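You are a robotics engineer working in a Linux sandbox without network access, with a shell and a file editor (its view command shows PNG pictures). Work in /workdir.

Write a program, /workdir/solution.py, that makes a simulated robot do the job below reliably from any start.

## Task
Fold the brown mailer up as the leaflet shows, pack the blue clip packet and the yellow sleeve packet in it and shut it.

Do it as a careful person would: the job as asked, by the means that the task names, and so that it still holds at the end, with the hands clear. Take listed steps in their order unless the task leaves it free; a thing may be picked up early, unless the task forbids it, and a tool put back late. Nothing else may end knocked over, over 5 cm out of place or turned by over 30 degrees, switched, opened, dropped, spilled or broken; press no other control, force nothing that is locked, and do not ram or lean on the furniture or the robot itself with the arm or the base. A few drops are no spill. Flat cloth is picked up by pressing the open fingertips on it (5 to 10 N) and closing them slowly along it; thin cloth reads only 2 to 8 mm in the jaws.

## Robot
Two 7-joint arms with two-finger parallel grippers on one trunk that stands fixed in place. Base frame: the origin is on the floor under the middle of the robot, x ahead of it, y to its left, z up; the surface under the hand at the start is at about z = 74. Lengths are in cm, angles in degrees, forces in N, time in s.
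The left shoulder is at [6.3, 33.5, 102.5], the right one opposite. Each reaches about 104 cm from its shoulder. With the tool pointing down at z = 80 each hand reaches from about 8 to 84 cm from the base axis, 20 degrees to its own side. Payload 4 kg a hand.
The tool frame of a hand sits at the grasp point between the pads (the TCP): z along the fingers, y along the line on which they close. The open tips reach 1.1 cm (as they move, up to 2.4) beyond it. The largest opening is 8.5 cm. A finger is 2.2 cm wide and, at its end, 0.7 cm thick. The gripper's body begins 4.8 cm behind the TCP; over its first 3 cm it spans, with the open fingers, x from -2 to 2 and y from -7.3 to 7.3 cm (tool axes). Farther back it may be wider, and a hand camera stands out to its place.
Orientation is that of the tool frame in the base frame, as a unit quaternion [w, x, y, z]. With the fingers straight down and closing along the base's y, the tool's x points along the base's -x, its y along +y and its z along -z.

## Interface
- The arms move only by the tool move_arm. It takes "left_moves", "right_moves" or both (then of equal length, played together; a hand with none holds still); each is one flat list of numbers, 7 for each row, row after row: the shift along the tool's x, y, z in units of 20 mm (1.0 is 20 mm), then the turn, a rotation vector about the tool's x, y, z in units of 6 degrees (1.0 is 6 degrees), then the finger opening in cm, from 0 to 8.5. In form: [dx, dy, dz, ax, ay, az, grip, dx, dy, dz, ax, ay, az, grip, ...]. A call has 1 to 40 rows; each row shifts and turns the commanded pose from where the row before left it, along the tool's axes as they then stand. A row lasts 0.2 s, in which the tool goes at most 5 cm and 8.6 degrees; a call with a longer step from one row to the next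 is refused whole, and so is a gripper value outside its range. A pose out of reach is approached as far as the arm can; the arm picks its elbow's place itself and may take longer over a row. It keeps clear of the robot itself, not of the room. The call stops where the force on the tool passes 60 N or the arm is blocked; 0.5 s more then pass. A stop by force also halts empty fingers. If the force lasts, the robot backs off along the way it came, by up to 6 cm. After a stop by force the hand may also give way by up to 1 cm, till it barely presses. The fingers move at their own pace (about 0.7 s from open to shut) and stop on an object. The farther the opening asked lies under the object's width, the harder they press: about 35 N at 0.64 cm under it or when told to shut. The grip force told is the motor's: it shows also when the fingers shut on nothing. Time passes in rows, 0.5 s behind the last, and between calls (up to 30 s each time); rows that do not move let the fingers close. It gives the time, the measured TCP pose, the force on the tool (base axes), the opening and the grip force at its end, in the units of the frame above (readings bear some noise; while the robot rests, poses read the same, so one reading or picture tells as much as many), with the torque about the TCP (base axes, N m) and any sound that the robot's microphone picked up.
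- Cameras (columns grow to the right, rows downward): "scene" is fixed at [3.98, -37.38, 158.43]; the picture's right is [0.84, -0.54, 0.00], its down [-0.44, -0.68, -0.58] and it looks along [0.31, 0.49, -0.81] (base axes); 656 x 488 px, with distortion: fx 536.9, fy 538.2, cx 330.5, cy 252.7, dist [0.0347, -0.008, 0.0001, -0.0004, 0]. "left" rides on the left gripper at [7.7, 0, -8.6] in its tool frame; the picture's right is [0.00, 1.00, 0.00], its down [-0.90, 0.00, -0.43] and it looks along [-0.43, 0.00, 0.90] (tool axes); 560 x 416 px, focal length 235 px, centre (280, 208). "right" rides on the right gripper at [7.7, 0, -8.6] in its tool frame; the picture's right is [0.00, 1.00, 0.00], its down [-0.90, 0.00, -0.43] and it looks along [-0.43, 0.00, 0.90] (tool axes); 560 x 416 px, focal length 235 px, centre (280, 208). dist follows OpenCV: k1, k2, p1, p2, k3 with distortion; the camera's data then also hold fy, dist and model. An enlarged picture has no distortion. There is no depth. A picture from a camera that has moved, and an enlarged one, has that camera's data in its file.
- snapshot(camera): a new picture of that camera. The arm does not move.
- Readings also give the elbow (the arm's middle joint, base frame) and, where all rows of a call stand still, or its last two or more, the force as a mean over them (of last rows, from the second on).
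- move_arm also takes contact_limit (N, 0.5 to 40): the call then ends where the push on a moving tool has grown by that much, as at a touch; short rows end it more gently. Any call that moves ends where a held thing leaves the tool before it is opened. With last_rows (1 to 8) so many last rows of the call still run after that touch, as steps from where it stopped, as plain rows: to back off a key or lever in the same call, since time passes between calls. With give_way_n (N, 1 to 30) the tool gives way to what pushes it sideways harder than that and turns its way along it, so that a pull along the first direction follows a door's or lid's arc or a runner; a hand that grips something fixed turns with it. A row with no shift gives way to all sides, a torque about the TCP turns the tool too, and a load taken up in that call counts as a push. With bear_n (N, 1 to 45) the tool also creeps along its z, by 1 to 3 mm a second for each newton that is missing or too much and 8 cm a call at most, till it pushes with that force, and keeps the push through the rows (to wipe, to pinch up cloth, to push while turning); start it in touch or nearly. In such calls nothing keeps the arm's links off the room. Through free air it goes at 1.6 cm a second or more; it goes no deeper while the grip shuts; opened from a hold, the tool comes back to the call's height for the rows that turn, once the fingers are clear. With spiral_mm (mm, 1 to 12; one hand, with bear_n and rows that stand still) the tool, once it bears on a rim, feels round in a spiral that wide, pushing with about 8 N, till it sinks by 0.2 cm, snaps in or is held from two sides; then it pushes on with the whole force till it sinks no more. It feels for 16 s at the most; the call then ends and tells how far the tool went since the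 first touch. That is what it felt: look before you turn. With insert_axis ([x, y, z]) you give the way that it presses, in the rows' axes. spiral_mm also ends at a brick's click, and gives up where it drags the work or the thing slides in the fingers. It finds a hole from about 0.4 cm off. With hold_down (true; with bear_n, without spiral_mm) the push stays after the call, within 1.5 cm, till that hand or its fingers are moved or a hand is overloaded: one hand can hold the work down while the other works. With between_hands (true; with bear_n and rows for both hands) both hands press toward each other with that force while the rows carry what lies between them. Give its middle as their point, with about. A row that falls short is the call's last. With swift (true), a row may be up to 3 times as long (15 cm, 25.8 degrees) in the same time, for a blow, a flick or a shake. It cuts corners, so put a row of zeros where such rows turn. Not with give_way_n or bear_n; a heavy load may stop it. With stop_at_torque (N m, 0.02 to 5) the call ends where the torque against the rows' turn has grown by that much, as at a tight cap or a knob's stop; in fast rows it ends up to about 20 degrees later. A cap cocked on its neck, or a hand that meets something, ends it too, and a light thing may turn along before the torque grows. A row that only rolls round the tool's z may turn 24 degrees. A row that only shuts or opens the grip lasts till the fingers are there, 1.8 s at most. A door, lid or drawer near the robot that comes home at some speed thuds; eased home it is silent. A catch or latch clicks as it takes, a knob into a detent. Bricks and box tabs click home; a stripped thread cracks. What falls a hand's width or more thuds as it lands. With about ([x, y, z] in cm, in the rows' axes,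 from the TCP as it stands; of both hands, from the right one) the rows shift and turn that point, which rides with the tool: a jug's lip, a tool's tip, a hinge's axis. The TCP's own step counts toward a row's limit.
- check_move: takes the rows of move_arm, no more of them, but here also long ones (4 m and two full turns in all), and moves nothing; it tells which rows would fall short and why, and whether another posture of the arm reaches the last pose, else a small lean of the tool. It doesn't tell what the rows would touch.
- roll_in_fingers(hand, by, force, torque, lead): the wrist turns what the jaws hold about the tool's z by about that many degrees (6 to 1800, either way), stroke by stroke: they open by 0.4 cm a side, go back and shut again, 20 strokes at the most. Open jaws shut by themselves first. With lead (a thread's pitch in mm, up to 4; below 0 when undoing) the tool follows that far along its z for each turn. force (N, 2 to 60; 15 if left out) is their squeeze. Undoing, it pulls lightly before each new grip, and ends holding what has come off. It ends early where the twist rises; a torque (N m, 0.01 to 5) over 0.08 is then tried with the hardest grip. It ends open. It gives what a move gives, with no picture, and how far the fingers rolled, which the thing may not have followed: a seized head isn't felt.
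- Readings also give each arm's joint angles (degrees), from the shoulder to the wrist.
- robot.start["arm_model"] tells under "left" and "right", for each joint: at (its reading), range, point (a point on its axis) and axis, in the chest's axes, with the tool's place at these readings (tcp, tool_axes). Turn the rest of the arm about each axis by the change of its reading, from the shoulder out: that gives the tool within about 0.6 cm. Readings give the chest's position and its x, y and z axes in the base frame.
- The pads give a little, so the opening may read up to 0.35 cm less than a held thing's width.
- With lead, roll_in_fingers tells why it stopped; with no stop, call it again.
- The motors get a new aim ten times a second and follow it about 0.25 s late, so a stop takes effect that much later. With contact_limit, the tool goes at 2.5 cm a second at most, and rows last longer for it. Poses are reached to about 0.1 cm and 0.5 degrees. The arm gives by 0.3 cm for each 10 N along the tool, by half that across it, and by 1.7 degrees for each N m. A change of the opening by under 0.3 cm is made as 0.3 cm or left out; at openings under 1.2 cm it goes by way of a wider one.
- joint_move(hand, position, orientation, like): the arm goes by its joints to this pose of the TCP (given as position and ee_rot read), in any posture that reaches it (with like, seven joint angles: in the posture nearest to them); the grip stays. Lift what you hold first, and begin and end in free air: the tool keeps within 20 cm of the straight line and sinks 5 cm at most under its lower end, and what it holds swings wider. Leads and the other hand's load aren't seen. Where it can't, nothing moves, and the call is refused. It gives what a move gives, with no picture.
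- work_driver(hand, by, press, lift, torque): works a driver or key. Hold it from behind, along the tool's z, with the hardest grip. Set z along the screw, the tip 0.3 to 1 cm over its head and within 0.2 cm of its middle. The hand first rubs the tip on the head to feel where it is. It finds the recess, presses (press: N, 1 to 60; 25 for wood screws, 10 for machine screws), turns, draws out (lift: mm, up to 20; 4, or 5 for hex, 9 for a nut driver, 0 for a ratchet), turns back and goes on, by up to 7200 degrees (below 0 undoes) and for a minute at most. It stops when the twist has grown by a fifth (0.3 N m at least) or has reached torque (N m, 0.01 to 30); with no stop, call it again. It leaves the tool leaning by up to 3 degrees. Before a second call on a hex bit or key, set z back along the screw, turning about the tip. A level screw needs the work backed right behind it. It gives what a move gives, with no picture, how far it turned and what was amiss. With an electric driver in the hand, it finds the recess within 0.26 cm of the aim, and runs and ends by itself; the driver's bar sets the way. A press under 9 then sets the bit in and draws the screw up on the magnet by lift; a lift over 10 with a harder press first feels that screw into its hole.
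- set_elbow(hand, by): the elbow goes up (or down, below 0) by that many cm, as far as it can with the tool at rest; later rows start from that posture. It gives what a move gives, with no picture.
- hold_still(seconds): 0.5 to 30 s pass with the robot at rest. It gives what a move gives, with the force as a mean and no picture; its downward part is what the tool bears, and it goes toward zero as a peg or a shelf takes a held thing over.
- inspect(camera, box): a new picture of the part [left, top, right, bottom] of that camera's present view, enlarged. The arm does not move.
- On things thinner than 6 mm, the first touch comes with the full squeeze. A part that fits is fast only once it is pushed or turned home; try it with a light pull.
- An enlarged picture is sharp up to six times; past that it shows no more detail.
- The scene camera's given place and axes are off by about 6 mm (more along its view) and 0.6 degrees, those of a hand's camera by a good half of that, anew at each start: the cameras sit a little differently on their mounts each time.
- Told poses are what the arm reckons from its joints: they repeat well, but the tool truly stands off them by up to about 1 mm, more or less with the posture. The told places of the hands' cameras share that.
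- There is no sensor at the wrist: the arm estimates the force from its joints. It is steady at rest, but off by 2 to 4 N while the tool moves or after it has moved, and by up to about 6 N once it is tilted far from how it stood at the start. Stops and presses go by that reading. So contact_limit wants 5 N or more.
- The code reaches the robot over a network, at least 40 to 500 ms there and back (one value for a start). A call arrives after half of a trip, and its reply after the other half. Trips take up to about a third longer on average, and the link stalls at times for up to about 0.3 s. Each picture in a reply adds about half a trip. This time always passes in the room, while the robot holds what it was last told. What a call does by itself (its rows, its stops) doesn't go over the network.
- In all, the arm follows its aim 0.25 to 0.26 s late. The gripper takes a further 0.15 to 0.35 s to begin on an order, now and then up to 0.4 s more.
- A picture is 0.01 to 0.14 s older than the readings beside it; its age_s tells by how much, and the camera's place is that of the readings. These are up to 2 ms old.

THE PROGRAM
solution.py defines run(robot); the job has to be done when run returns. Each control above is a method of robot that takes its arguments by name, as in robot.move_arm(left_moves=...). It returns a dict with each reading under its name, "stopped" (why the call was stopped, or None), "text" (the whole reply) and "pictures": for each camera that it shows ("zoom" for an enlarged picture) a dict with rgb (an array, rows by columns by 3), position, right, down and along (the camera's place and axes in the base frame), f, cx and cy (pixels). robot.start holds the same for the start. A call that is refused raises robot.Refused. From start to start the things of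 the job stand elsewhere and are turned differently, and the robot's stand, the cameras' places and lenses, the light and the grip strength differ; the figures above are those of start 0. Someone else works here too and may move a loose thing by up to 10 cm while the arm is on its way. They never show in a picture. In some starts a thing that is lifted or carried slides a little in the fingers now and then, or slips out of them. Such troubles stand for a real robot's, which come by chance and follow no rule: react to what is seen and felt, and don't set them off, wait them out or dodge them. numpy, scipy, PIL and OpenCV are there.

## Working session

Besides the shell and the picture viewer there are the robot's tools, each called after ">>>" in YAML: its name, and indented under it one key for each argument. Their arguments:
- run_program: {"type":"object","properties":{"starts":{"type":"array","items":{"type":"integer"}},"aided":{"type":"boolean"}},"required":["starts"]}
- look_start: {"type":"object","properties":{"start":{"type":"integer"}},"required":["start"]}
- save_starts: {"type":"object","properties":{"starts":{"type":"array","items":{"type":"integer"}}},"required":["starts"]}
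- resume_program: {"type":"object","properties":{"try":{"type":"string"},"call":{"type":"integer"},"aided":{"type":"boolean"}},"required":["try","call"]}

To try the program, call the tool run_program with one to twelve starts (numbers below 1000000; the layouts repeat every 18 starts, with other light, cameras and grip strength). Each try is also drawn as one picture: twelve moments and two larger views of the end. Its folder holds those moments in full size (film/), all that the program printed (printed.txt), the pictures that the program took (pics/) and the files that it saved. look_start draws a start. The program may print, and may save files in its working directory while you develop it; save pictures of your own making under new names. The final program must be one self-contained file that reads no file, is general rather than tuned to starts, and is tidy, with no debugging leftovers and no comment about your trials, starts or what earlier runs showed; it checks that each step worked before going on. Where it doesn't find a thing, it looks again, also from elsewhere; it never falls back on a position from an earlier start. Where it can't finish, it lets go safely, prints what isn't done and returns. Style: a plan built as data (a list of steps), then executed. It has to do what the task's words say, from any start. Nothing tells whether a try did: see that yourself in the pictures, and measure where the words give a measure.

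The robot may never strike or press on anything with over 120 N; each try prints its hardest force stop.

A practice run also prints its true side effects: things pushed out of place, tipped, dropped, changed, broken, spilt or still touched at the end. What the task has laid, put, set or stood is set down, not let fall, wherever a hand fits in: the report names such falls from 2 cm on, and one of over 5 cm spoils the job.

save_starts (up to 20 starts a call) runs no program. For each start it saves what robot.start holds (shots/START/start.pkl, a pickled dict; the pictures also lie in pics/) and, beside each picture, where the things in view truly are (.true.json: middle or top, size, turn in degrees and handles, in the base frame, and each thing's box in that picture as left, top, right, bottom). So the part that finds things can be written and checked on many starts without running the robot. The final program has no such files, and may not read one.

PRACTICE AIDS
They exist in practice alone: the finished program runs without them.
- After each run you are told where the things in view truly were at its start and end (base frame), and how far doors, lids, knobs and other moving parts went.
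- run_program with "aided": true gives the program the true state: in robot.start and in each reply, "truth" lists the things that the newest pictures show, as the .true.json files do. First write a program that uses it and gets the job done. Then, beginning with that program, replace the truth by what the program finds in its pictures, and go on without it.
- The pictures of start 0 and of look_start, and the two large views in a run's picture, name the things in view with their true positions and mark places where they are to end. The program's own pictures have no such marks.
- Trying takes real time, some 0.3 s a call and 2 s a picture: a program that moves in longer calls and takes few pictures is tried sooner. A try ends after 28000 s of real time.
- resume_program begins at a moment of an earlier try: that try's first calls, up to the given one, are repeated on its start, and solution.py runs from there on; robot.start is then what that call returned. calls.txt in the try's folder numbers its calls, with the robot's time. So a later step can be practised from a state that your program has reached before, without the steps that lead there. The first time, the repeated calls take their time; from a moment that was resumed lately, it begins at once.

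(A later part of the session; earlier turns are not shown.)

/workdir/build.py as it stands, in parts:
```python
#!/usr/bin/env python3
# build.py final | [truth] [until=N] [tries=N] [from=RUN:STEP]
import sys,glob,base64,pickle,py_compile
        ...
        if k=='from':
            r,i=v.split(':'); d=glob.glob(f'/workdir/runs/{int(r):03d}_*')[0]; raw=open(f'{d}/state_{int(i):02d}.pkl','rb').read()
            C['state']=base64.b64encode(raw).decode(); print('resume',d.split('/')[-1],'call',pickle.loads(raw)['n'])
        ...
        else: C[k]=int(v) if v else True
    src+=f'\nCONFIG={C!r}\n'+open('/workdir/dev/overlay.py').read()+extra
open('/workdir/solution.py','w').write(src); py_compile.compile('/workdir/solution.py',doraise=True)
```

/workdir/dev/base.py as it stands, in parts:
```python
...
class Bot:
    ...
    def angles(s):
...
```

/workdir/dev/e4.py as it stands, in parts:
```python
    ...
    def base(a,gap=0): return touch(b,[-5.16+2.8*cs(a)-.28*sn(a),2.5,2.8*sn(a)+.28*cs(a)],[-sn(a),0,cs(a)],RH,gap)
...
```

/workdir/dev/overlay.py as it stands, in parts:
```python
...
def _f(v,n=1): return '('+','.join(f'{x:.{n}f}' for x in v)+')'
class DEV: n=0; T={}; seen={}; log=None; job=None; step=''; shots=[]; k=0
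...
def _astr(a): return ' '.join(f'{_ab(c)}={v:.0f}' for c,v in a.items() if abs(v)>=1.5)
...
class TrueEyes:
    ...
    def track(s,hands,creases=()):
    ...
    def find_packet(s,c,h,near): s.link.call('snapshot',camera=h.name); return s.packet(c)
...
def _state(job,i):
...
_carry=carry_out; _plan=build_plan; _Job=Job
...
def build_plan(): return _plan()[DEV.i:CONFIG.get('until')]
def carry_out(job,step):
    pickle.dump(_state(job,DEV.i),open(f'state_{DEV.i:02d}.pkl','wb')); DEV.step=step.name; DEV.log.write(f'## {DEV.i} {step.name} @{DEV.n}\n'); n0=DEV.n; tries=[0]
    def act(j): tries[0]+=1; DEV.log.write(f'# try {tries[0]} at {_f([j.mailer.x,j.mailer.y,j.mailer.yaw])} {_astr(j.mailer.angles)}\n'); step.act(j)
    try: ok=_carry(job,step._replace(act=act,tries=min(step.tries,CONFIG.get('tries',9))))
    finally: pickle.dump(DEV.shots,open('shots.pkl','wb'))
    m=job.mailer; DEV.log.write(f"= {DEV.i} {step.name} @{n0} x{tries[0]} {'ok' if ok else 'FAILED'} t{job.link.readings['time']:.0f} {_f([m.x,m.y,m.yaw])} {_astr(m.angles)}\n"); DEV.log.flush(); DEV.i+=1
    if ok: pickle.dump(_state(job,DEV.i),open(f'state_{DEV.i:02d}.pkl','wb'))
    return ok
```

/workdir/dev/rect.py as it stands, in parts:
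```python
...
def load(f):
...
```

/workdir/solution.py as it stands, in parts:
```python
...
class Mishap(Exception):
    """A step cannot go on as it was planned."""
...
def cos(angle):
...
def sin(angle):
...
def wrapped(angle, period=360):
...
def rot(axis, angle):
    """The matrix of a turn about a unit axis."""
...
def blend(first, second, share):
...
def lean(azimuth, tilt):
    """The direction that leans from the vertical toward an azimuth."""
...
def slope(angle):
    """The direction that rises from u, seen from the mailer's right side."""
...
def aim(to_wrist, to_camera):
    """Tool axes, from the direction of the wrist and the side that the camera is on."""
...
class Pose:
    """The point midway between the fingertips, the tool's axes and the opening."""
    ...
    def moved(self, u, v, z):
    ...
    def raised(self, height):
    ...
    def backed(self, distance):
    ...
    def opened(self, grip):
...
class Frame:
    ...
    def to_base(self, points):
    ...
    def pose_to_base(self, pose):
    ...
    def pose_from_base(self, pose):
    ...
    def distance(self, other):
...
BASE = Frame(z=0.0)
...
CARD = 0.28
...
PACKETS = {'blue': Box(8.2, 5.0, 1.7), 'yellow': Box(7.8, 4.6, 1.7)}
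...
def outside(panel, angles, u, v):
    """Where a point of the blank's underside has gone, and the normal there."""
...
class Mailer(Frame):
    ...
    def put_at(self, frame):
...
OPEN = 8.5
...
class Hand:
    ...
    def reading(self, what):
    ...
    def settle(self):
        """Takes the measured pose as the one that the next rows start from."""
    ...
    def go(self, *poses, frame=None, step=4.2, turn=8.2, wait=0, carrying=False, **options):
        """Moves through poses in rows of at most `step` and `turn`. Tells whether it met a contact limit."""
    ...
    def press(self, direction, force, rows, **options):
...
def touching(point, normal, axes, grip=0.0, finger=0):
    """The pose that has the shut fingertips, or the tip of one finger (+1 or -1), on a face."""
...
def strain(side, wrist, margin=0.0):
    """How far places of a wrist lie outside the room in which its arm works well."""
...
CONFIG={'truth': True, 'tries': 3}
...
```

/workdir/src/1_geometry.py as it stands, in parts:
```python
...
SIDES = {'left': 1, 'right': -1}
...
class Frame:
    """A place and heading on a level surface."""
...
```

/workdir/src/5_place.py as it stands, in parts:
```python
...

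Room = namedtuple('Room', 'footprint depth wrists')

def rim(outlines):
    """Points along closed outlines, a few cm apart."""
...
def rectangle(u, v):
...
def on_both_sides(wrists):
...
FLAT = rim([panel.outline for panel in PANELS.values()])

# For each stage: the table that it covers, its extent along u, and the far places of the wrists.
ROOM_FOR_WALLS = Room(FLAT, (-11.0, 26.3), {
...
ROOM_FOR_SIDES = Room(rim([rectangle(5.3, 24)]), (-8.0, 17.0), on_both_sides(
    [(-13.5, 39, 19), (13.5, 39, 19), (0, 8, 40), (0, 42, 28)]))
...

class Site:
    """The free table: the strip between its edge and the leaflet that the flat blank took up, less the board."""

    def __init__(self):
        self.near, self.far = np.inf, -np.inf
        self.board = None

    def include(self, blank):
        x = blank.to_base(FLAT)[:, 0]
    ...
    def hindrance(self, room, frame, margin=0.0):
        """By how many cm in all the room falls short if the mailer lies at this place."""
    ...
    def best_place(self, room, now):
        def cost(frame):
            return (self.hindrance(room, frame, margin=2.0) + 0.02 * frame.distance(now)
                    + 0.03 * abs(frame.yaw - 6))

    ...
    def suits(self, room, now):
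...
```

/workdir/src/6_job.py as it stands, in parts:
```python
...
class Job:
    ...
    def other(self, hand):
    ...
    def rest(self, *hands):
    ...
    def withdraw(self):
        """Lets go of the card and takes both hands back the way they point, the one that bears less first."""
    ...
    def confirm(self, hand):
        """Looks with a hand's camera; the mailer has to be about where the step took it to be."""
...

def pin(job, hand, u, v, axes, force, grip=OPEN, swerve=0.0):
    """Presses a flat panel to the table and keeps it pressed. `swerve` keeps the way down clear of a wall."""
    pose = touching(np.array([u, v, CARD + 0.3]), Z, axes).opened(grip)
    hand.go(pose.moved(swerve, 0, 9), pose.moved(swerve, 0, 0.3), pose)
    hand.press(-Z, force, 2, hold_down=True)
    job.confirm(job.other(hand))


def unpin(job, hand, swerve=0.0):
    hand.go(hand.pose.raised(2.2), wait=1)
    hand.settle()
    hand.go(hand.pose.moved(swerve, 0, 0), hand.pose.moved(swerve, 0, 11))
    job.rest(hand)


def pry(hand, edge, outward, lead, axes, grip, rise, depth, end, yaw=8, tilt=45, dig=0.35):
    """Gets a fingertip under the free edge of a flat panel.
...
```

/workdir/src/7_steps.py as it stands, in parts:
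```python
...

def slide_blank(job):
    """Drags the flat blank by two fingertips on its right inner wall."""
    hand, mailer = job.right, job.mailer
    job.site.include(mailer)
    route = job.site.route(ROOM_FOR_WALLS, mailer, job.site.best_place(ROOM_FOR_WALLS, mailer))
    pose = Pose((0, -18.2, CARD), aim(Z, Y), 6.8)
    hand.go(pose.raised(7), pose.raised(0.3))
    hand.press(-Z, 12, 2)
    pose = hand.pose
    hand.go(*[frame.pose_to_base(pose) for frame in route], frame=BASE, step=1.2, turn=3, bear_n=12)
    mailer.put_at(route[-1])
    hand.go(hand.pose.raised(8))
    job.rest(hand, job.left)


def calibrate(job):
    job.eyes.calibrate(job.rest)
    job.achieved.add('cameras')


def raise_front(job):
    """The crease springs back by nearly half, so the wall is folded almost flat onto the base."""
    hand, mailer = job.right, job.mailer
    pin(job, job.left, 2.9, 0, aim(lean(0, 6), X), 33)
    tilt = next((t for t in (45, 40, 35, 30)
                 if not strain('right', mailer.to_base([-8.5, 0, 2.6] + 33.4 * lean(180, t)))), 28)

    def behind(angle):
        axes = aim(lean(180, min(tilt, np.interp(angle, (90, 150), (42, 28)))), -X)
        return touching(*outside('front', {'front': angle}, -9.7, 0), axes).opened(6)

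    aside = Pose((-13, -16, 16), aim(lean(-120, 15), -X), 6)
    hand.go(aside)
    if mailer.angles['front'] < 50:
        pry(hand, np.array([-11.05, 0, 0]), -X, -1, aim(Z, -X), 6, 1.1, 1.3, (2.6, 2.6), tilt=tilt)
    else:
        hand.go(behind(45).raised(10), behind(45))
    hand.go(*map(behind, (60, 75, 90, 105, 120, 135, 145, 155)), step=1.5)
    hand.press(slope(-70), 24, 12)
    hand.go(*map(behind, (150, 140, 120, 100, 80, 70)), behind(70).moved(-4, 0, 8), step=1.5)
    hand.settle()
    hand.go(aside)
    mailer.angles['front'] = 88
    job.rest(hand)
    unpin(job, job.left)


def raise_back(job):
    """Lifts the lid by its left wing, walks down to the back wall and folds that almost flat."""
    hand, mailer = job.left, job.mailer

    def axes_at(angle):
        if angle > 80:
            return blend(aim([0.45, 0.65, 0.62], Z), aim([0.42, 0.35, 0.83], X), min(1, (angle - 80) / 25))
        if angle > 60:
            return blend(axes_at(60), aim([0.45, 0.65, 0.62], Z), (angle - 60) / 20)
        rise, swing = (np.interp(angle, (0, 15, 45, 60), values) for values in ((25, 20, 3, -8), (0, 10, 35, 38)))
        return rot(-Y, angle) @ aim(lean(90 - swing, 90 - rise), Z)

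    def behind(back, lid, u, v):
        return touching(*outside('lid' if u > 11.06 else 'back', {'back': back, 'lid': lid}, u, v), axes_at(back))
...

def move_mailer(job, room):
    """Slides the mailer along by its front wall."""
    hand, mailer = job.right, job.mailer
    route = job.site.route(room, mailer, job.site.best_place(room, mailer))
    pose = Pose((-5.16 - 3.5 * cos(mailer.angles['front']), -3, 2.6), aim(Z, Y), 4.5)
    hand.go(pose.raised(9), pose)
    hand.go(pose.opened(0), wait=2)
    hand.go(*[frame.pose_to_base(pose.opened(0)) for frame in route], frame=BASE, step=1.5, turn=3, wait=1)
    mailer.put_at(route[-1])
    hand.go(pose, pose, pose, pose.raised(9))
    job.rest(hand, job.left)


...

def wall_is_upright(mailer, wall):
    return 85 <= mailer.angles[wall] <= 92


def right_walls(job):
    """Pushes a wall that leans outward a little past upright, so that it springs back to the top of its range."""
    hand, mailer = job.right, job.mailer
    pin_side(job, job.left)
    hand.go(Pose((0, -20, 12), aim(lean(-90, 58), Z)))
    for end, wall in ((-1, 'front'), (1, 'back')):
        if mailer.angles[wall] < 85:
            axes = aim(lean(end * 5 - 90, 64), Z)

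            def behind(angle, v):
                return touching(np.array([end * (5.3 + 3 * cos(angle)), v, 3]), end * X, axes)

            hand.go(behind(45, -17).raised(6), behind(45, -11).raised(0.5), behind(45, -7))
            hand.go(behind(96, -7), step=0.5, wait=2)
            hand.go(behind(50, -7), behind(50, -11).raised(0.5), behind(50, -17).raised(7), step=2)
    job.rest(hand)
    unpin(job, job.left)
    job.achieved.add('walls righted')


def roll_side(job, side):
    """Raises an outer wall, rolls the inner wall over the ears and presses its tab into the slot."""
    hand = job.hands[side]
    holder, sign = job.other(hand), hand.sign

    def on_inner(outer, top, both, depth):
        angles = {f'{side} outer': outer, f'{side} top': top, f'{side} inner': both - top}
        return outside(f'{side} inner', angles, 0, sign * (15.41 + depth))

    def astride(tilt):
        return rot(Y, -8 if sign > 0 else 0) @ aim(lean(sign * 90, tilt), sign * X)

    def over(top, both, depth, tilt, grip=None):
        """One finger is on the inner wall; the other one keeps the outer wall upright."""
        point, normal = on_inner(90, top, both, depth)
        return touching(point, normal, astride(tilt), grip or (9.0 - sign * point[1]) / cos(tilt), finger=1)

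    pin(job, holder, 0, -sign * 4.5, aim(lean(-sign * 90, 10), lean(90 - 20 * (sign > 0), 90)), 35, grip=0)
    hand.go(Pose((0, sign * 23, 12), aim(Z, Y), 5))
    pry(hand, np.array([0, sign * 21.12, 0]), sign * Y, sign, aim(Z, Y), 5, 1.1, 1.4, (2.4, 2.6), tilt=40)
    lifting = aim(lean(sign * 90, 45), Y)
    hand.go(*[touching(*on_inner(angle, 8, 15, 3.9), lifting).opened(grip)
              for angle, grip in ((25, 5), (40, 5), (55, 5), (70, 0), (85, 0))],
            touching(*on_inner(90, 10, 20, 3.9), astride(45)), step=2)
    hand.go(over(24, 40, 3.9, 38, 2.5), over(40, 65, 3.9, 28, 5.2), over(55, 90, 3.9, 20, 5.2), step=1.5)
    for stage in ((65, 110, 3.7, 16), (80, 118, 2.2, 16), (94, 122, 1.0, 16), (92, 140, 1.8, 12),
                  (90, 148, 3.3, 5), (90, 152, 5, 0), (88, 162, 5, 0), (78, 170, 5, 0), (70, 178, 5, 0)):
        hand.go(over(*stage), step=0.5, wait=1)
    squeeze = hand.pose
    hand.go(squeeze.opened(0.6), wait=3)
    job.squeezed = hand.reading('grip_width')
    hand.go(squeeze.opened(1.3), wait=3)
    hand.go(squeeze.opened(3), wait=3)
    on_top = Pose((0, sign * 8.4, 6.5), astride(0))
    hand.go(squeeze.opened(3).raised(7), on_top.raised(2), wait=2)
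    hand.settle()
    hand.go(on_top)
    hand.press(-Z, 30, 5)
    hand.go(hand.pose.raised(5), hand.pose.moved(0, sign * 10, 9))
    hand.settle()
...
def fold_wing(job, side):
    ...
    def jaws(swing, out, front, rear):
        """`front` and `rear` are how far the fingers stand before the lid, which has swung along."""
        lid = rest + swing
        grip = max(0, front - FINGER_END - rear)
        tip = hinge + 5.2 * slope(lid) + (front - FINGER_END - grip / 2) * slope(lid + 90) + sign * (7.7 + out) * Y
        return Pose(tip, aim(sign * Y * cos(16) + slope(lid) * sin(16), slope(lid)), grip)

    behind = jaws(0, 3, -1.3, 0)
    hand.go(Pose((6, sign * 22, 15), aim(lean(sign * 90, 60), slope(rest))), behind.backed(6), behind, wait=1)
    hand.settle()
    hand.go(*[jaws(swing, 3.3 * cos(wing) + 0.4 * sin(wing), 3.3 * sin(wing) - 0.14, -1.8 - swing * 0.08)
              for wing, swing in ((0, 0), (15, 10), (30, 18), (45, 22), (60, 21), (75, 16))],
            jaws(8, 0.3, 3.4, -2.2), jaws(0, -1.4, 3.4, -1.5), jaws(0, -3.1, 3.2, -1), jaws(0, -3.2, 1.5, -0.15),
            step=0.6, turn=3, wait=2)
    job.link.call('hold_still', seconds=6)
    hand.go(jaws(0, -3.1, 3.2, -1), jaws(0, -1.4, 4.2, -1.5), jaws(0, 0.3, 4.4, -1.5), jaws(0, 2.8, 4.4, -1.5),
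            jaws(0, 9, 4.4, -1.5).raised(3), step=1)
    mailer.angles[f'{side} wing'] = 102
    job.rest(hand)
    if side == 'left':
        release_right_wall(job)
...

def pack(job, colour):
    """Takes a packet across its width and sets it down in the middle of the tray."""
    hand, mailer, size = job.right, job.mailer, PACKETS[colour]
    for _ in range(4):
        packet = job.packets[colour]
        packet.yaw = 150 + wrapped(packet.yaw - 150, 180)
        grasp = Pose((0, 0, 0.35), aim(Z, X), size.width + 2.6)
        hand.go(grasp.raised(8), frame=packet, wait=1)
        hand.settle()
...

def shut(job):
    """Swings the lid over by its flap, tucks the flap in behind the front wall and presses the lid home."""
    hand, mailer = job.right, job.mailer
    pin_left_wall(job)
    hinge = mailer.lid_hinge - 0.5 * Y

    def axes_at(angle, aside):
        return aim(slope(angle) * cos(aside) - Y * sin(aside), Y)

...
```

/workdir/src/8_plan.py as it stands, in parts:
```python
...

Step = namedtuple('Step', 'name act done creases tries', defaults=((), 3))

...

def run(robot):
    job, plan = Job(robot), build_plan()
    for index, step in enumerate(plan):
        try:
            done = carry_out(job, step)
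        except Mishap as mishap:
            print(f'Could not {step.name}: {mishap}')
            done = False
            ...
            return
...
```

```bash
cd /workdir && cat > tmp/a.py <<'E'
import glob; exec(''.join(open(f).read() for f in sorted(glob.glob('/workdir/src/*.py'))))
import json
FRONT=Room(rim([rectangle(6,10)]),(-11,26.3),{'left':np.array([(6,0,33),(17,0,32)]),'right':np.array([(-10,0,33),(-24,0,32),(-12,0,42)])})
BACK=Room(rim([rectangle(5.3,21.5)]),(-8,21),{'left':np.array([(26,41,20),(24,32,24),(19,14,35)]),'right':np.array([(-10,0,33)])})
LID=Room(rim([rectangle(7, 12)]), (-8.0, 18.0), {'left': np.array([(13, 40, 19), (0, 18, 38)]),'right': np.array([(13, -40, 19), (0, -2, 48),(-7,0,41)])})
ALL=Room(ROOM_FOR_SIDES.footprint,(-8,21),{s:np.vstack([r.wrists[s] for r in (BACK,ROOM_FOR_SIDES,LID)]) for s in SIDES})
for s in range(18):
    T={}
    for f in glob.glob(f'shots/{s}/pics/*.true.json'):
        t=json.load(open(f)); t=t['things'] if isinstance(t,dict) else t; T.update({x['name']:x for x in t})
    m=T['brown mailer']; m=Frame(*m['centre'][:2],m['yaw']+90); b=T['spares work board']
    S=Site(); S.board=Frame(*b['centre'][:2],b['yaw']); S.include(m)
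    f=lambda p:'(%.0f,%.0f,%.0f)'%(p.x,p.y,p.yaw)
    p=S.best_place(ALL,m); q=S.best_place(FRONT,m)
    print(s,f(m),'near/far %.0f %.0f'%(S.near,S.far),'front %.1f'%S.hindrance(FRONT,m),f(q),'| all',f(p),' '.join('%.1f'%S.hindrance(r,p) for r in (BACK,ROOM_FOR_SIDES,LID)),'| best each',' '.join(f(S.best_place(r,m))+'%.1f'%S.hindrance(r,S.best_place(r,m)) for r in (BACK,ROOM_FOR_SIDES,LID)))
E
time python3 tmp/a.py
```

```text
0 (30,20,11) near/far 17 57 front 2.7 (30,16,18) | all (36,24,10) 0.0 0.0 0.0 | best each (33,18,6)0.0 (39,26,6)0.0 (37,20,6)0.0
1 (39,21,-10) near/far 27 66 front 8.6 (39,16,10) | all (42,20,6) 0.0 0.0 0.0 | best each (39,22,6)0.0 (41,22,6)0.0 (39,22,6)0.0
2 (39,18,-27) near/far 24 64 front 9.3 (37,14,6) | all (43,20,6) 0.0 0.0 0.0 | best each (38,18,6)0.0 (43,20,6)0.0 (38,18,6)0.0
3 (32,15,30) near/far 18 58 front 0.0 (32,14,14) | all (36,26,6) 0.0 0.0 0.0 | best each (32,16,6)0.0 (39,26,6)0.0 (38,12,6)0.0
4 (40,23,36) near/far 24 65 front 0.0 (37,14,6) | all (43,20,6) 0.0 0.0 0.0 | best each (40,22,6)0.0 (40,24,6)0.0 (38,22,6)0.0
5 (38,7,29) near/far 24 64 front 0.0 (36,6,6) | all (42,20,6) 0.0 0.0 0.0 | best each (38,6,6)0.0 (44,18,6)0.0 (38,6,6)0.0
6 (41,18,22) near/far 27 67 front 0.0 (39,14,6) | all (38,24,6) 0.0 0.0 0.0 | best each (39,20,6)0.0 (41,24,6)0.0 (41,18,6)0.0
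7 (59,17,-28) near/far 44 85 front 7.4 (55,20,18) | all (52,20,18) 0.0 6.5 6.0 | best each (54,18,22)0.0 (54,18,2)0.0 (54,8,6)0.0
8 (41,21,30) near/far 26 66 front 0.0 (39,14,6) | all (42,20,6) 0.0 0.0 0.0 | best each (40,20,6)0.0 (42,22,6)0.0 (40,20,6)0.0
9 (38,26,2) near/far 27 65 front 9.4 (38,18,18) | all (42,20,6) 0.0 0.0 0.0 | best each (38,26,6)0.0 (38,26,6)0.0 (38,22,6)0.0
10 (39,19,-1) near/far 28 65 front 4.1 (39,18,18) | all (42,20,6) 0.0 0.0 0.0 | best each (39,20,6)0.0 (42,22,6)0.0 (39,18,6)0.0
11 (47,21,-3) near/far 36 73 front 1.1 (47,22,18) | all (44,26,14) 0.0 0.0 3.5 | best each (45,26,18)0.0 (45,26,2)0.0 (45,18,6)0.0
12 (36,19,6) near/far 24 63 front 2.7 (37,16,14) | all (41,22,6) 0.0 0.0 0.0 | best each (37,18,6)0.0 (41,22,6)0.0 (38,18,6)0.0
13 (46,17,20) near/far 32 73 front 0.0 (45,16,6) | all (42,20,6) 0.0 0.0 0.0 | best each (43,16,6)0.0 (46,16,6)0.0 (46,16,6)0.0
14 (48,9,-20) near/far 35 75 front 0.0 (47,8,6) | all (44,18,6) 0.0 0.0 0.0 | best each (46,12,6)0.0 (49,14,6)0.0 (49,8,6)0.0
15 (37,17,32) near/far 22 62 front 0.0 (34,12,6) | all (40,22,6) 0.0 0.0 0.0 | best each (37,18,6)0.0 (42,22,6)0.0 (39,18,6)0.0
16 (39,23,-24) near/far 25 66 front 9.8 (38,14,6) | all (42,20,6) 0.0 0.0 0.0 | best each (39,22,6)0.0 (41,24,6)0.0 (39,22,6)0.0
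17 (32,18,-29) near/far 18 58 front 14.8 (32,16,14) | all (36,26,6) 0.0 0.0 0.0 | best each (33,18,6)0.0 (39,26,6)0.0 (38,18,6)0.0
real	0m23.155s
user	0m23.281s
sys	0m0.052s
```

```bash
cd /workdir && for s in 7 17 11; do awk '/^## 2/,/^= 2/' runs/058_start$s/log.txt | grep -v snap | cut -c1-130; done; grep -h "^= 2" runs/05[4-7]*/log.txt
```

```text
## 2 lay the blank straight @11
# try 1 at (58.8,17.3,-28.3) 
12 move t22 r17 (-0.03,-18.05,0.42) F(1,2,4) w6.7/0 q(82,47,19) s6 M(0.0,0.0)y0 
13 move t23 r3 (0.01,-18.07,0.24) F(-0,-1,10) w6.8/2 q(82,46,19) s6 M(0.0,0.0)y0 
14 move t29 r24 (11.71,-11.94,0.22) F(-2,-2,12) w7.0/5 q(48,68,72) s19 M(1.8,1.1)y22 
15 move t30 r2 (-0.16,-18.12,6.53) F(0,-1,3) w6.7/0 q(45,74,73) s19 M(3.6,-2.1)y-28  STOP stopped in row 2 (right hand): the held 
16 move t31 r1 (-0.23,-18.05,8.15) F(2,2,1) w6.7/0 q(44,76,74) s19 M(3.6,-2.1)y-28 
17 move t34 r12 (0.17,-17.49,26.81) F(4,3,1) w8.5/0 q(48,75,162) s53 M(3.6,-2.1)y-28 
18 move t35 l4 (-0.15,16.47,25.61) F(0,-1,-1) w8.5/0 q(105,49,4) s32 M(3.6,-2.1)y-28 
# try 2 at (60.9,17.3,-6.4) 
21 move t40 r16 (0.09,-18.25,0.63) F(1,-1,3) w6.8/0 q(65,57,46) s10 M(-0.0,0.0)y0 
22 move t42 r3 (0.13,-18.25,0.25) F(-0,-2,8) w6.8/1 q(65,56,46) s10 M(-0.0,0.0)y0 
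23 move t45 r16 (4.61,-15.85,0.23) F(-2,-0,10) w6.9/4 q(47,67,74) s17 M(-1.2,0.6)y14 
24 move t46 r2 (0.01,-18.20,7.62) F(0,0,1) w6.8/0 q(45,75,74) s17 M(2.8,-1.0)y-14 
25 move t49 r12 (0.03,-17.38,26.15) F(4,3,1) w8.4/0 q(50,73,163) s51 M(2.8,-1.0)y-14 
26 move t50 l2 (-0.14,16.48,25.61) F(0,-1,-2) w8.5/0 q(105,49,4) s32 M(2.8,-1.0)y-14 
# try 3 at (59.8,18.1,8.2) 
29 move t55 r15 (-0.07,-18.16,0.63) F(1,0,3) w6.9/0 q(54,63,61) s13 M(-0.0,0.0)y-0 
30 move t57 r3 (-0.02,-18.15,0.23) F(-0,1,10) w6.8/3 q(54,63,61) s13 M(-0.0,0.0)y-0 
31 move t59 r8 (1.33,-17.34,0.24) F(-2,-3,12) w6.8/4 q(48,67,74) s16 M(-1.1,0.3)y7 
32 move t60 r2 (-0.07,-18.19,7.60) F(3,-0,3) w6.6/0 q(46,74,75) s16 M(1.8,-0.5)y-7 
33 move t63 r12 (0.07,-17.42,26.17) F(3,1,1) w8.4/0 q(49,74,164) s51 M(1.8,-0.5)y-7 
34 move t64 l2 (-0.27,16.49,25.62) F(0,-0,-0) w8.5/0 q(105,48,4) s32 M(1.8,-0.5)y-7 
= 2 lay the blank straight @11 x3 FAILED t64 (58.7,18.2,15.0) 
## 2 lay the blank straight @11
# try 1 at (32.4,18.3,-29.2) 
12 move t24 r17 (0.09,-18.21,0.58) F(0,1,0) w6.9/0 q(116,26,-7) s3 M(-0.0,0.0)y0 
13 move t25 r3 (0.07,-18.07,0.28) F(1,-1,14) w6.9/7 q(117,24,-8) s3 M(-0.0,0.0)y0 
14 move t27 r16 (3.94,-18.00,0.25) F(1,1,2) w6.8/0 q(116,25,7) s7 M(0.4,-0.5)y6  STOP stopped in row 7 (right hand): the held thin
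15 move t30 r12 (12.74,-15.41,0.20) F(-4,-1,13) w7.0/6 q(107,33,38) s14 M(3.4,-0.9)y20 
16 move t31 r2 (-0.09,-18.13,7.59) F(2,1,0) w6.8/0 q(106,42,40) s14 M(2.9,-0.9)y-23 
17 move t34 r13 (2.05,-17.45,26.32) F(1,0,-0) w8.5/0 q(108,42,137) s53 M(2.9,-0.9)y-23 
18 move t36 l3 (1.47,16.92,26.28) F(1,1,1) w8.5/0 q(124,62,8) s42 M(2.9,-0.9)y-23 
# try 2 at (34.9,15.8,-9.3) 
21 move t41 r17 (-0.18,-18.22,0.71) F(-1,0,-0) w6.9/0 q(114,28,15) s9 M(-0.0,0.0)y0 
22 move t43 r3 (-0.12,-18.18,0.28) F(-2,-2,15) w6.9/6 q(115,27,15) s9 M(-0.0,0.0)y0 
23 move t45 r8 (3.48,-20.13,0.27) F(1,1,2) w6.8/1 q(113,29,28) s12 M(-0.1,-2.0)y6  STOP stopped in row 7 (right hand): the held th
24 move t46 r3 (4.98,-20.94,0.20) F(-3,5,13) w6.9/4 q(113,29,33) s13 M(0.2,-3.0)y9 
25 move t48 r2 (-0.24,-18.20,7.52) F(1,1,-1) w6.8/0 q(111,40,37) s13 M(-0.2,0.7)y-6 
26 move t51 r13 (2.06,-17.66,26.27) F(0,-0,1) w8.5/0 q(114,39,136) s51 M(-0.2,0.7)y-6 
27 move t52 l3 (-2.23,16.37,25.68) F(-0,-0,2) w8.5/0 q(130,51,9) s41 M(-0.2,0.7)y-6 
= 2 lay the blank straight @11 x2 ok t52 (34.6,12.7,-0.2) 
## 2 lay the blank straight @11
# try 1 at (47.0,21.4,-3.4) 
12 move t23 r14 (-0.06,-18.06,0.60) F(-0,0,2) w6.8/0 q(86,45,36) s9 M(-0.0,0.0)y0 
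13 move t24 r3 (-0.11,-18.07,0.28) F(-1,-2,10) w6.9/3 q(86,44,36) s9 M(-0.0,0.0)y0 
14 move t27 r11 (7.13,-12.21,0.23) F(-5,-4,10) w6.9/5 q(60,60,58) s15 M(1.1,3.9)y15 
15 move t28 r2 (-0.19,-18.14,7.43) F(-0,-1,0) w6.8/0 q(59,67,58) s15 M(0.2,-0.9)y-6 
16 move t32 r13 (1.23,-17.42,26.13) F(1,-0,-0) w8.4/0 q(68,58,150) s51 M(0.2,-0.9)y-6 
17 move t33 l4 (-1.34,16.38,25.61) F(0,-1,1) w8.5/0 q(109,57,5) s44 M(0.2,-0.9)y-6 
= 2 lay the blank straight @11 x1 ok t33 (48.4,25.2,11.7) 
= 2 lay the blank straight @13 x1 ok t35 (39.5,18.3,9.5) 
= 2 lay the blank straight @11 x2 ok t52 (33.4,13.2,2.8) 
= 2 lay the blank straight @12 x0 ok t23 (40.5,23.0,36.2) 
= 2 lay the blank straight @11 x2 FAILED t53 (60.0,18.2,8.0) 
```

```bash
cd /workdir && cp -r src tmp/src_058 && python3 - <<'E'
import re
def sub(f,a,b):
    s=open(f).read(); assert s.count(a)==1,(f,a,s.count(a)); open(f,'w').write(s.replace(a,b))
def cut(f,start,end,new):
    s=open(f).read(); i=s.index(start); j=s.index(end,i) if end else len(s); open(f,'w').write(s[:i]+new+s[j:])
P='src/5_place.py'; S='src/7_steps.py'; L='src/8_plan.py'; J='src/6_job.py'
sub(P,"Room = namedtuple('Room', 'footprint depth wrists')","Room = namedtuple('Room', 'footprint depth wrists later', defaults=((),))")
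cut(P,"# For each stage:","class Site:",'''# For each stage: the table that it covers, its extent along u, the far places of the wrists, and the later
# stages that the same place should suit if it can.
ROOM_FOR_LID = Room(rim([rectangle(7, 12)]), (-8.0, 18.0), {
    'left': np.array([(13, 40, 18), (0, 18, 38)]),
    'right': np.array([(13, -40, 18), (0, -2, 48), (0, 0, 42)])})
ROOM_FOR_SIDES = Room(rim([rectangle(5.3, 24)]), (-8.0, 17.0), on_both_sides(
    [(-13.5, 39, 19), (13.5, 39, 19), (0, 8, 40), (0, 42, 28)]), [ROOM_FOR_LID])
ROOM_FOR_BACK = Room(rim([rectangle(5.3, 21.5)]), (-8.0, 21.0), {
    'left': np.array([(26, 41, 20), (24, 32, 24), (19, 14, 35)]),
    'right': np.array([(-10, 0, 33)])}, [ROOM_FOR_SIDES, ROOM_FOR_LID])
ROOM_FOR_FRONT = Room(FLAT, (-11.0, 26.3), {
    'left': np.array([(6, 0, 33), (16, 0, 32)]),
    'right': np.array([(-10, 0, 33), (-24, 0, 32), (-12, 0, 42)])})


''')
sub(P,'''            return (self.hindrance(room, frame, margin=2.0) + 0.02 * frame.distance(now)
                    + 0.03 * abs(frame.yaw - 6))''','''            return (self.hindrance(room, frame, margin=2.0) + 0.02 * frame.distance(now) + 0.03 * abs(frame.yaw - 6)
                    + 0.2 * sum(self.hindrance(later, frame, margin=1.0) for later in room.later))''')
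cut(S,"def slide_blank","def calibrate",'''def slide_blank(job):
    """Drags the flat blank by two fingertips. It lags in a turn, so the hand turns farther."""
    hand, mailer = job.right, job.mailer
    job.site.include(mailer)
    route = job.site.route(ROOM_FOR_FRONT, mailer, job.site.best_place(ROOM_FOR_FRONT, mailer))
    pose = Pose((0, -17.8, CARD), aim(Z, Y), 6.8)
    hand.go(pose.raised(7), pose.raised(0.3))
    hand.press(-Z, 12, 2)
    tip, lag = hand.pose.tip, np.clip(0.7 * (route[-1].yaw - mailer.yaw), -30, 30)
    hand.go(*[frame.pose_to_base(Pose(tip, rot(Z, lag * (i + 1) / len(route)) @ pose.axes, pose.grip))
              for i, frame in enumerate(route)], frame=BASE, step=1.2, turn=4, bear_n=12)
    mailer.put_at(route[-1])
    hand.go(hand.pose.raised(8))
    job.rest(hand, job.left)


''')
cut(S,"def raise_front","def move_mailer",'''def raise_front(job):
    """A crease springs back by nearly half, so the wall is folded almost flat onto the base.

    The lid has no edge to be lifted by. With the back wall pinned, the front edge therefore first takes the
    base up, which leaves the lid standing off the table once the base is flat again.
    """
    hand, holder, mailer = job.right, job.left, job.mailer
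    tilt = next((t for t in (45, 40, 35, 30)
                 if not strain('right', mailer.to_base([-8.5, 0, 2.6] + 33.4 * lean(180, t)))), 28)

    def behind(angle):
        axes = aim(lean(180, min(tilt, np.interp(angle, (90, 150), (42, 28)))), -X)
        return touching(*outside('front', {'front': angle}, -9.7, 0), axes).opened(6)

    def under_base(angle):
        point = 5.16 * X + 14.2 * slope(180 - angle)
        return touching(point, slope(270 - angle), aim(lean(180, tilt), -X)).opened(6)

    def get_behind():
        hand.go(aside)
        if mailer.angles['front'] < 40:
            pry(hand, np.array([-11.05, 0, 0]), -X, -1, aim(Z, -X), 6, 1.1, 1.3, (2.6, 2.6), tilt=tilt)
        else:
            hand.go(behind(35).raised(10), behind(35))

    aside = Pose((-13, -16, 16), aim(lean(-120, 15), -X), 6)
    on_base = (2.9, 0, aim(lean(0, 5), X), 33)
    if mailer.angles['back'] < 25:
        pin(job, holder, 8.3, 0, aim(lean(0, 14), X), 30)
        get_behind()
        hand.go(*map(under_base, range(15, 95, 11)), step=2, wait=3)
        hand.go(*map(under_base, range(80, 10, -15)), behind(35), step=2.5)
        holder.go(holder.pose.raised(4.5))
        holder.settle()
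        bear_on(holder, *on_base, height=4.5)
        mailer.angles['back'] = 43
    else:
        pin(job, holder, *on_base)
        get_behind()
    hand.go(*map(behind, (60, 75, 90, 105, 120, 135, 145, 155)), step=1.5)
    hand.press(slope(-70), 24, 12)
    hand.go(*map(behind, (150, 140, 120, 100, 80, 70)), behind(70).moved(-4, 0, 8), step=1.5)
    hand.settle()
    hand.go(aside)
    mailer.angles.update({'front': 88, 'left front ear': -37, 'right front ear': -37})
    job.rest(hand)
    unpin(job, holder)


def raise_back(job):
    """Gets under the lid from the side, walks down to the back wall and folds that almost flat."""
    hand, mailer = job.left, job.mailer
    low, middle, high = aim([0.41, 0.8, 0.45], slope(140)), aim([0.45, 0.65, 0.62], Z), aim([0.42, 0.35, 0.83], X)

    def behind(back, lid, u, v):
        axes = (blend(low, middle, np.clip((back - 60) / 20, 0, 1)) if back < 80
                else blend(middle, high, min(1, (back - 80) / 25)))
        return touching(*outside('lid' if u > 11.06 else 'back', {'back': back, 'lid': lid}, u, v), axes)

    pin(job, job.right, -2.3, 0, aim(lean(180, 14), -X), 35, swerve=1.2)
    under = behind(min(50, mailer.angles['back'] - 12), min(0, mailer.angles['lid'] + 10), 15.5, 5.8)
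    hand.go(under.moved(2, 11, 12), under.moved(2, 11, 1), under)
    hand.go(behind(60, 6, 15.5, 5.8), behind(80, 5, 15, 5.2), behind(95, 0, 14.5, 4.2), behind(105, -3, 12.5, 3.2),
            step=2)
    hand.go(*[behind(angle, 0, 9.4, v) for angle, v in ((110, 3), (120, 2), (135, 1), (150, 1))], step=1.5)
    hand.press(slope(-110), 34, 28)
    last = behind(110, 0, 9.4, 1)
    hand.go(behind(140, 0, 9.4, 1), behind(120, 0, 9.4, 1), last.moved(4, 0, 5), last.moved(8, 5, 13),
            last.moved(8, 17, 14), step=1.5)
    hand.settle()
    mailer.angles.update({'back': 87, 'lid': -33, 'front': 82, 'left back ear': -37, 'right back ear': -37})
    job.rest(hand)
    unpin(job, job.right, swerve=1.2)


''')
cut(J,"def pin(job","def unpin",'''def bear_on(hand, u, v, axes, force, grip=OPEN, swerve=0.0, height=9.0):
    """Presses a flat panel to the table and keeps it pressed. `swerve` keeps the way down clear of a wall."""
    pose = touching(np.array([u, v, CARD + 0.3]), Z, axes).opened(grip)
    hand.go(pose.moved(swerve, 0, height), pose.moved(swerve, 0, 0.3), pose, step=4.2 if height > 5 else 1.2)
    hand.press(-Z, force, 2, hold_down=True)


def pin(job, hand, *where, **how):
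    bear_on(hand, *where, **how)
    job.confirm(job.other(hand))


''')
cut(S,"def wall_is_upright","def roll_side",'''def right_walls(job):
    """Pushes a wall that leans outward against its stop, so that it springs back to the top of its range."""
    hand, mailer = job.left, job.mailer
    pin(job, job.right, -0.5, 0.8, aim(lean(180, 4), -X), 33, grip=6.5)
    hand.go(Pose((0, 20, 12), aim(lean(90, 58), Z)))
    for end, wall in ((-1, 'front'), (1, 'back')):
        axes = aim(lean(90 - end * 5, 64), Z)

        def behind(angle, v):
            return touching(np.array([end * (5.3 + 3.2 * cos(angle)), v, 3.2]), end * X, axes)

        hand.go(behind(45, 17).raised(6), behind(45, 11).raised(0.5), behind(45, 6.8))
        hand.go(behind(98, 6.8), step=0.5, wait=2)
        hand.go(behind(50, 6.8), behind(50, 11).raised(0.5), behind(50, 17).raised(7), step=2)
        mailer.angles[wall] = 89
    job.rest(hand)
    unpin(job, job.right)


''')
sub(S,'''    hand.go(Pose((0, sign * 23, 12), aim(Z, Y), 5))
    pry(hand, np.array([0, sign * 21.12, 0]), sign * Y, sign, aim(Z, Y), 5, 1.1, 1.4, (2.4, 2.6), tilt=40)
    lifting = aim(lean(sign * 90, 45), Y)
    hand.go(*[touching(*on_inner(angle, 8, 15, 3.9), lifting).opened(grip)
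              for angle, grip in ((25, 5), (40, 5), (55, 5), (70, 0), (85, 0))],
            touching(*on_inner(90, 10, 20, 3.9), astride(45)), step=2)
    hand.go(over(24, 40, 3.9, 38, 2.5), over(40, 65, 3.9, 28, 5.2), over(55, 90, 3.9, 20, 5.2), step=1.5)
''','''    outer, top, inner = (job.mailer.angles[f'{side} {part}'] for part in ('outer', 'top', 'inner'))
    if top + inner > 55:
        pushing = [touching(*outside(f'{side} outer', {f'{side} outer': angle}, 0, sign * 13.3), astride(45), OPEN,
                            finger=-1) for angle in (max(30, outer - 12), 60, 75, 90)]
        hand.go(pushing[0].backed(9), pushing[0])
        hand.go(*pushing[1:], over(55, 90, 3.9, 20, 5.2), step=1)
    else:
        lifting = aim(lean(sign * 90, 45), Y)
        path = [touching(*on_inner(angle, 8, 15, 3.9), lifting).opened(5 if angle < 60 else 0)
                for angle in (25, 40, 55, 70, 85)]
        hand.go(Pose((0, sign * 23, 12), aim(Z, Y), 5))
        if outer + top + inner < 35:
            pry(hand, np.array([0, sign * 21.12, 0]), sign * Y, sign, aim(Z, Y), 5, 1.1, 1.4, (2.4, 2.6), tilt=40)
        else:
            hand.go(path[0].backed(8), path[0].moved(0, sign * 2, -1))
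        hand.go(*path, touching(*on_inner(90, 10, 20, 3.9), astride(45)), step=2)
        hand.go(over(24, 40, 3.9, 38, 2.5), over(40, 65, 3.9, 28, 5.2), over(55, 90, 3.9, 20, 5.2), step=1.5)
''')
sub(S,"    job.squeezed = hand.reading('grip_width')\n","")
sub(S,"tip = hinge + 5.2 * slope(lid)","tip = hinge + 3.6 * slope(lid)")
sub(S,'''    hand.go(*[jaws(swing, 3.3 * cos(wing) + 0.4 * sin(wing), 3.3 * sin(wing) - 0.14, -1.8 - swing * 0.08)
              for wing, swing in ((0, 0), (15, 10), (30, 18), (45, 22), (60, 21), (75, 16))],
            jaws(8, 0.3, 3.4, -2.2),''','''    hand.go(*[jaws(swing, 3.3 * cos(wing) + 0.4 * sin(wing), 3.3 * sin(wing) - 0.14, -1.8 - swing * 0.06)
              for wing, swing in ((0, 0), (15, 8), (30, 14), (45, 18), (60, 18), (75, 14))],
            jaws(8, 0.3, 3.4, -2.2),''')
cut(S,"def pack(job","def shut",'''def grasp_packet(job, colour, tilt):
    """Takes a packet across its width, once a look from just above has shown that it still lies there."""
    hand, size = job.right, PACKETS[colour]
    grasp = Pose((0, 0, 0.35 + sin(tilt)), aim(lean(0, tilt), X), size.width + 2.6)
    packet = job.packets[colour]
    for _ in range(4):
        packet.yaw = 150 + wrapped(packet.yaw - 150, 180)
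        hand.go(grasp.raised(7), frame=packet, wait=1)
        hand.settle()
        before, packet = packet, job.eyes.find_packet(colour, hand, packet)
        job.packets[colour] = packet
        packet.yaw = before.yaw + wrapped(packet.yaw - before.yaw, 180)
        if packet.distance(before) < 1.5 and abs(packet.yaw - before.yaw) < 8:
            break
    else:
        raise Mishap(f'the {colour} packet does not lie still')
    hand.go(grasp.raised(3), grasp, frame=packet, step=2)
    held = grasp.opened(size.width - 0.6)
    hand.go(held, frame=packet, wait=4)
    if abs(hand.reading('grip_width') - size.width) > 0.5:
        raise Mishap(f'the {colour} packet is not in the fingers')
    return packet.pose_to_base(held)


def set_down(hand, pose):
    """Lowers a held packet to where it should meet its support, and lets go if it does meet it there."""
    hand.go(pose.raised(0.9), step=1.5, carrying=True)
    hand.go(pose.raised(-0.5), step=0.4, contact_limit=6, carrying=True)
    loose = hand.pose.opened(hand.reading('grip_width') + 1.4)
    hand.go(loose, wait=3)
    hand.go(loose.backed(3), loose.backed(9))


def pack(job, colour):
    """Carries a packet low to the tray and brings it in from the front, clear of the wings and the lid."""
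    hand, mailer = job.right, job.mailer
    tilt = np.clip((mailer.lid_slope - 58) / 3, 0, 9)
    taken = mailer.pose_from_base(grasp_packet(job, colour, tilt))
    floor = CARD + sum(PACKETS[other].height for other in PACKETS if other in job.achieved)

    def at(u, v, height):
        return Pose((u, v, height + 0.35 + sin(tilt)), aim(lean(180, tilt), -X), taken.grip)

    hand.go(taken.raised(2.6), step=1.5, carrying=True)
    hand.go(at(-4.5, -15, 4), at(-4.5, -14, 7.6), at(-4.5, -3, 7.6), at(0, 0, 7.6), step=2.5, carrying=True)
    set_down(hand, at(0, 0, floor))
    job.rest(hand)
    job.achieved.add(colour)


''')
cut(L,"Step = namedtuple","def run(robot)",'''# A step's `needs` are steps that are seen to again before each of its tries.
Step = namedtuple('Step', 'name act done creases needs tries', defaults=((), (), 3))


def achieved(what):
    return lambda job: what in job.achieved


def folded_to(ranges):
    return lambda job: all(low <= job.mailer.angles[crease] <= high for crease, (low, high) in ranges.items())


def folding(name, act, ranges, also=(), needs=()):
    """A step that is done once the creases are seen within their ranges."""
    return Step(name, act, folded_to(ranges), (*ranges, *also), needs)


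def placing_for(what, room, act=move_mailer, tries=3):
    return Step(f'make room for {what}', partial(act, room=room), lambda job: job.site.suits(room, job.mailer),
                tries=tries)


def build_plan():
    walls_upright = folding('set the walls upright', right_walls, {'front': (84, 96), 'back': (84, 96)})
    room_for_sides = placing_for('the sides', ROOM_FOR_SIDES)
    room_for_lid = placing_for('the lid', ROOM_FOR_LID)
    plan = [
        Step('find the blank', find_blank, achieved('blank')),
        Step('find the packets', find_board, achieved('board')),
        placing_for('the front wall', ROOM_FOR_FRONT, slide_blank, tries=6),
        Step('adjust the cameras', calibrate, achieved('cameras')),
        folding('raise the front wall', raise_front, {'front': (72, 100), 'back': (25, 100)}),
        folding('raise the back wall', raise_back, {'back': (76, 100)}, ['lid'],
                [placing_for('the back wall', ROOM_FOR_BACK)]),
    ]
    plan += [folding(f'fold the {side} ears in', partial(fold_ears, side=side),
                     {f'{side} {wall} ear': (80, 125) for wall in ('front', 'back')}, needs=[room_for_sides])
             for side in SIDES]
    plan += [folding(f'roll the {side} side in', partial(roll_side, side=side),
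                     {f'{side} outer': (84, 96), f'{side} top': (70, 110), f'{side} inner': (70, 110)}, needs=needs)
             for side, needs in (('right', [room_for_sides, walls_upright]), ('left', [room_for_sides]))]
    plan += [
        folding('fold the left wing', partial(fold_wing, side='left'), {'left wing': (90, 125)}, ['lid'],
                [room_for_lid]),
        folding('fold the flap', fold_flap, {'flap': (40, 80)}, ['lid'], [room_for_lid]),
        folding('fold the right wing', partial(fold_wing, side='right'), {'right wing': (90, 125)}, ['lid'],
                [room_for_lid]),
    ]
    plan += [Step(f'pack the {colour} packet', partial(pack, colour=colour), achieved(colour), needs=[room_for_lid],
                  tries=5) for colour in PACKETS]
    plan += [folding('shut the lid', shut, {'lid': (86, 100)}, ['flap'], [room_for_lid])]
    return plan


def carry_out(job, step):
    """Does a step until the cameras show it done. Tells whether they do."""
    for _ in range(step.tries):
        if step.done(job):
            return True
        for need in step.needs:
            carry_out(job, need)
        try:
            step.act(job)
        except Mishap as mishap:
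            print(f'Could not {step.name} this time: {mishap}')
            job.withdraw()
        job.eyes.track(job.hands.values(), step.creases)
    return step.done(job)


''')
sub(S,'''def slide_blank(job):''','def slide_blank(job, room):')
sub(S,"job.site.route(ROOM_FOR_FRONT, mailer, job.site.best_place(ROOM_FOR_FRONT, mailer))","job.site.route(room, mailer, job.site.best_place(room, mailer))")
O='dev/overlay.py'
cut(O,"def carry_out(job,step):",None,'''DEV.depth=0
def carry_out(job,step):
    top=DEV.depth==0; DEV.depth+=1
    if top: pickle.dump(_state(job,DEV.i),open(f'state_{DEV.i:02d}.pkl','wb')); DEV.log.write(f'## {DEV.i} {step.name} @{DEV.n}\\n')
    n0=DEV.n; tries=[0]
    def act(j):
        tries[0]+=1; DEV.step=step.name; DEV.log.write(f'# try {tries[0]} {step.name} at {_f([j.mailer.x,j.mailer.y,j.mailer.yaw])} {_astr(j.mailer.angles)}\\n'); step.act(j)
    try: ok=_carry(job,step._replace(act=act,tries=min(step.tries,CONFIG.get('tries',9))))
    finally: pickle.dump(DEV.shots,open('shots.pkl','wb')); DEV.depth-=1
    m=job.mailer; DEV.log.write(f"= {DEV.i if top else '+'} {step.name} @{n0} x{tries[0]} {'ok' if ok else 'FAILED'} t{job.link.readings['time']:.0f} {_f([m.x,m.y,m.yaw])} {_astr(m.angles)}\\n"); DEV.log.flush()
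    if top:
        DEV.i+=1
        if ok: pickle.dump(_state(job,DEV.i),open(f'state_{DEV.i:02d}.pkl','wb'))
    return ok
''')
sub('build.py',"""r,i=v.split(':'); d=glob.glob(f'/workdir/runs/{int(r):03d}_*')[0]""","""r,i=v.split(':'); r,_,st=r.partition('/'); d=glob.glob(f'/workdir/runs/{int(r):03d}_'+(f'start{st}' if st else '*'))[0]""")
E
./build.py truth until=6 tries=3 && python3 -c "
import solution as s
print([ (i,x.name) for i,x in enumerate(s._plan())])"
```

```text
[(0, 'find the blank'), (1, 'find the packets'), (2, 'make room for the front wall'), (3, 'adjust the cameras'), (4, 'raise the front wall'), (5, 'raise the back wall'), (6, 'fold the left ears in'), (7, 'fold the right ears in'), (8, 'roll the right side in'), (9, 'roll the left side in'), (10, 'fold the left wing'), (11, 'fold the flap'), (12, 'fold the right wing'), (13, 'pack the blue packet'), (14, 'pack the yellow packet'), (15, 'shut the lid')]
```

```bash
cd /workdir && ./build.py truth tries=2
```

```text
(no output)
```

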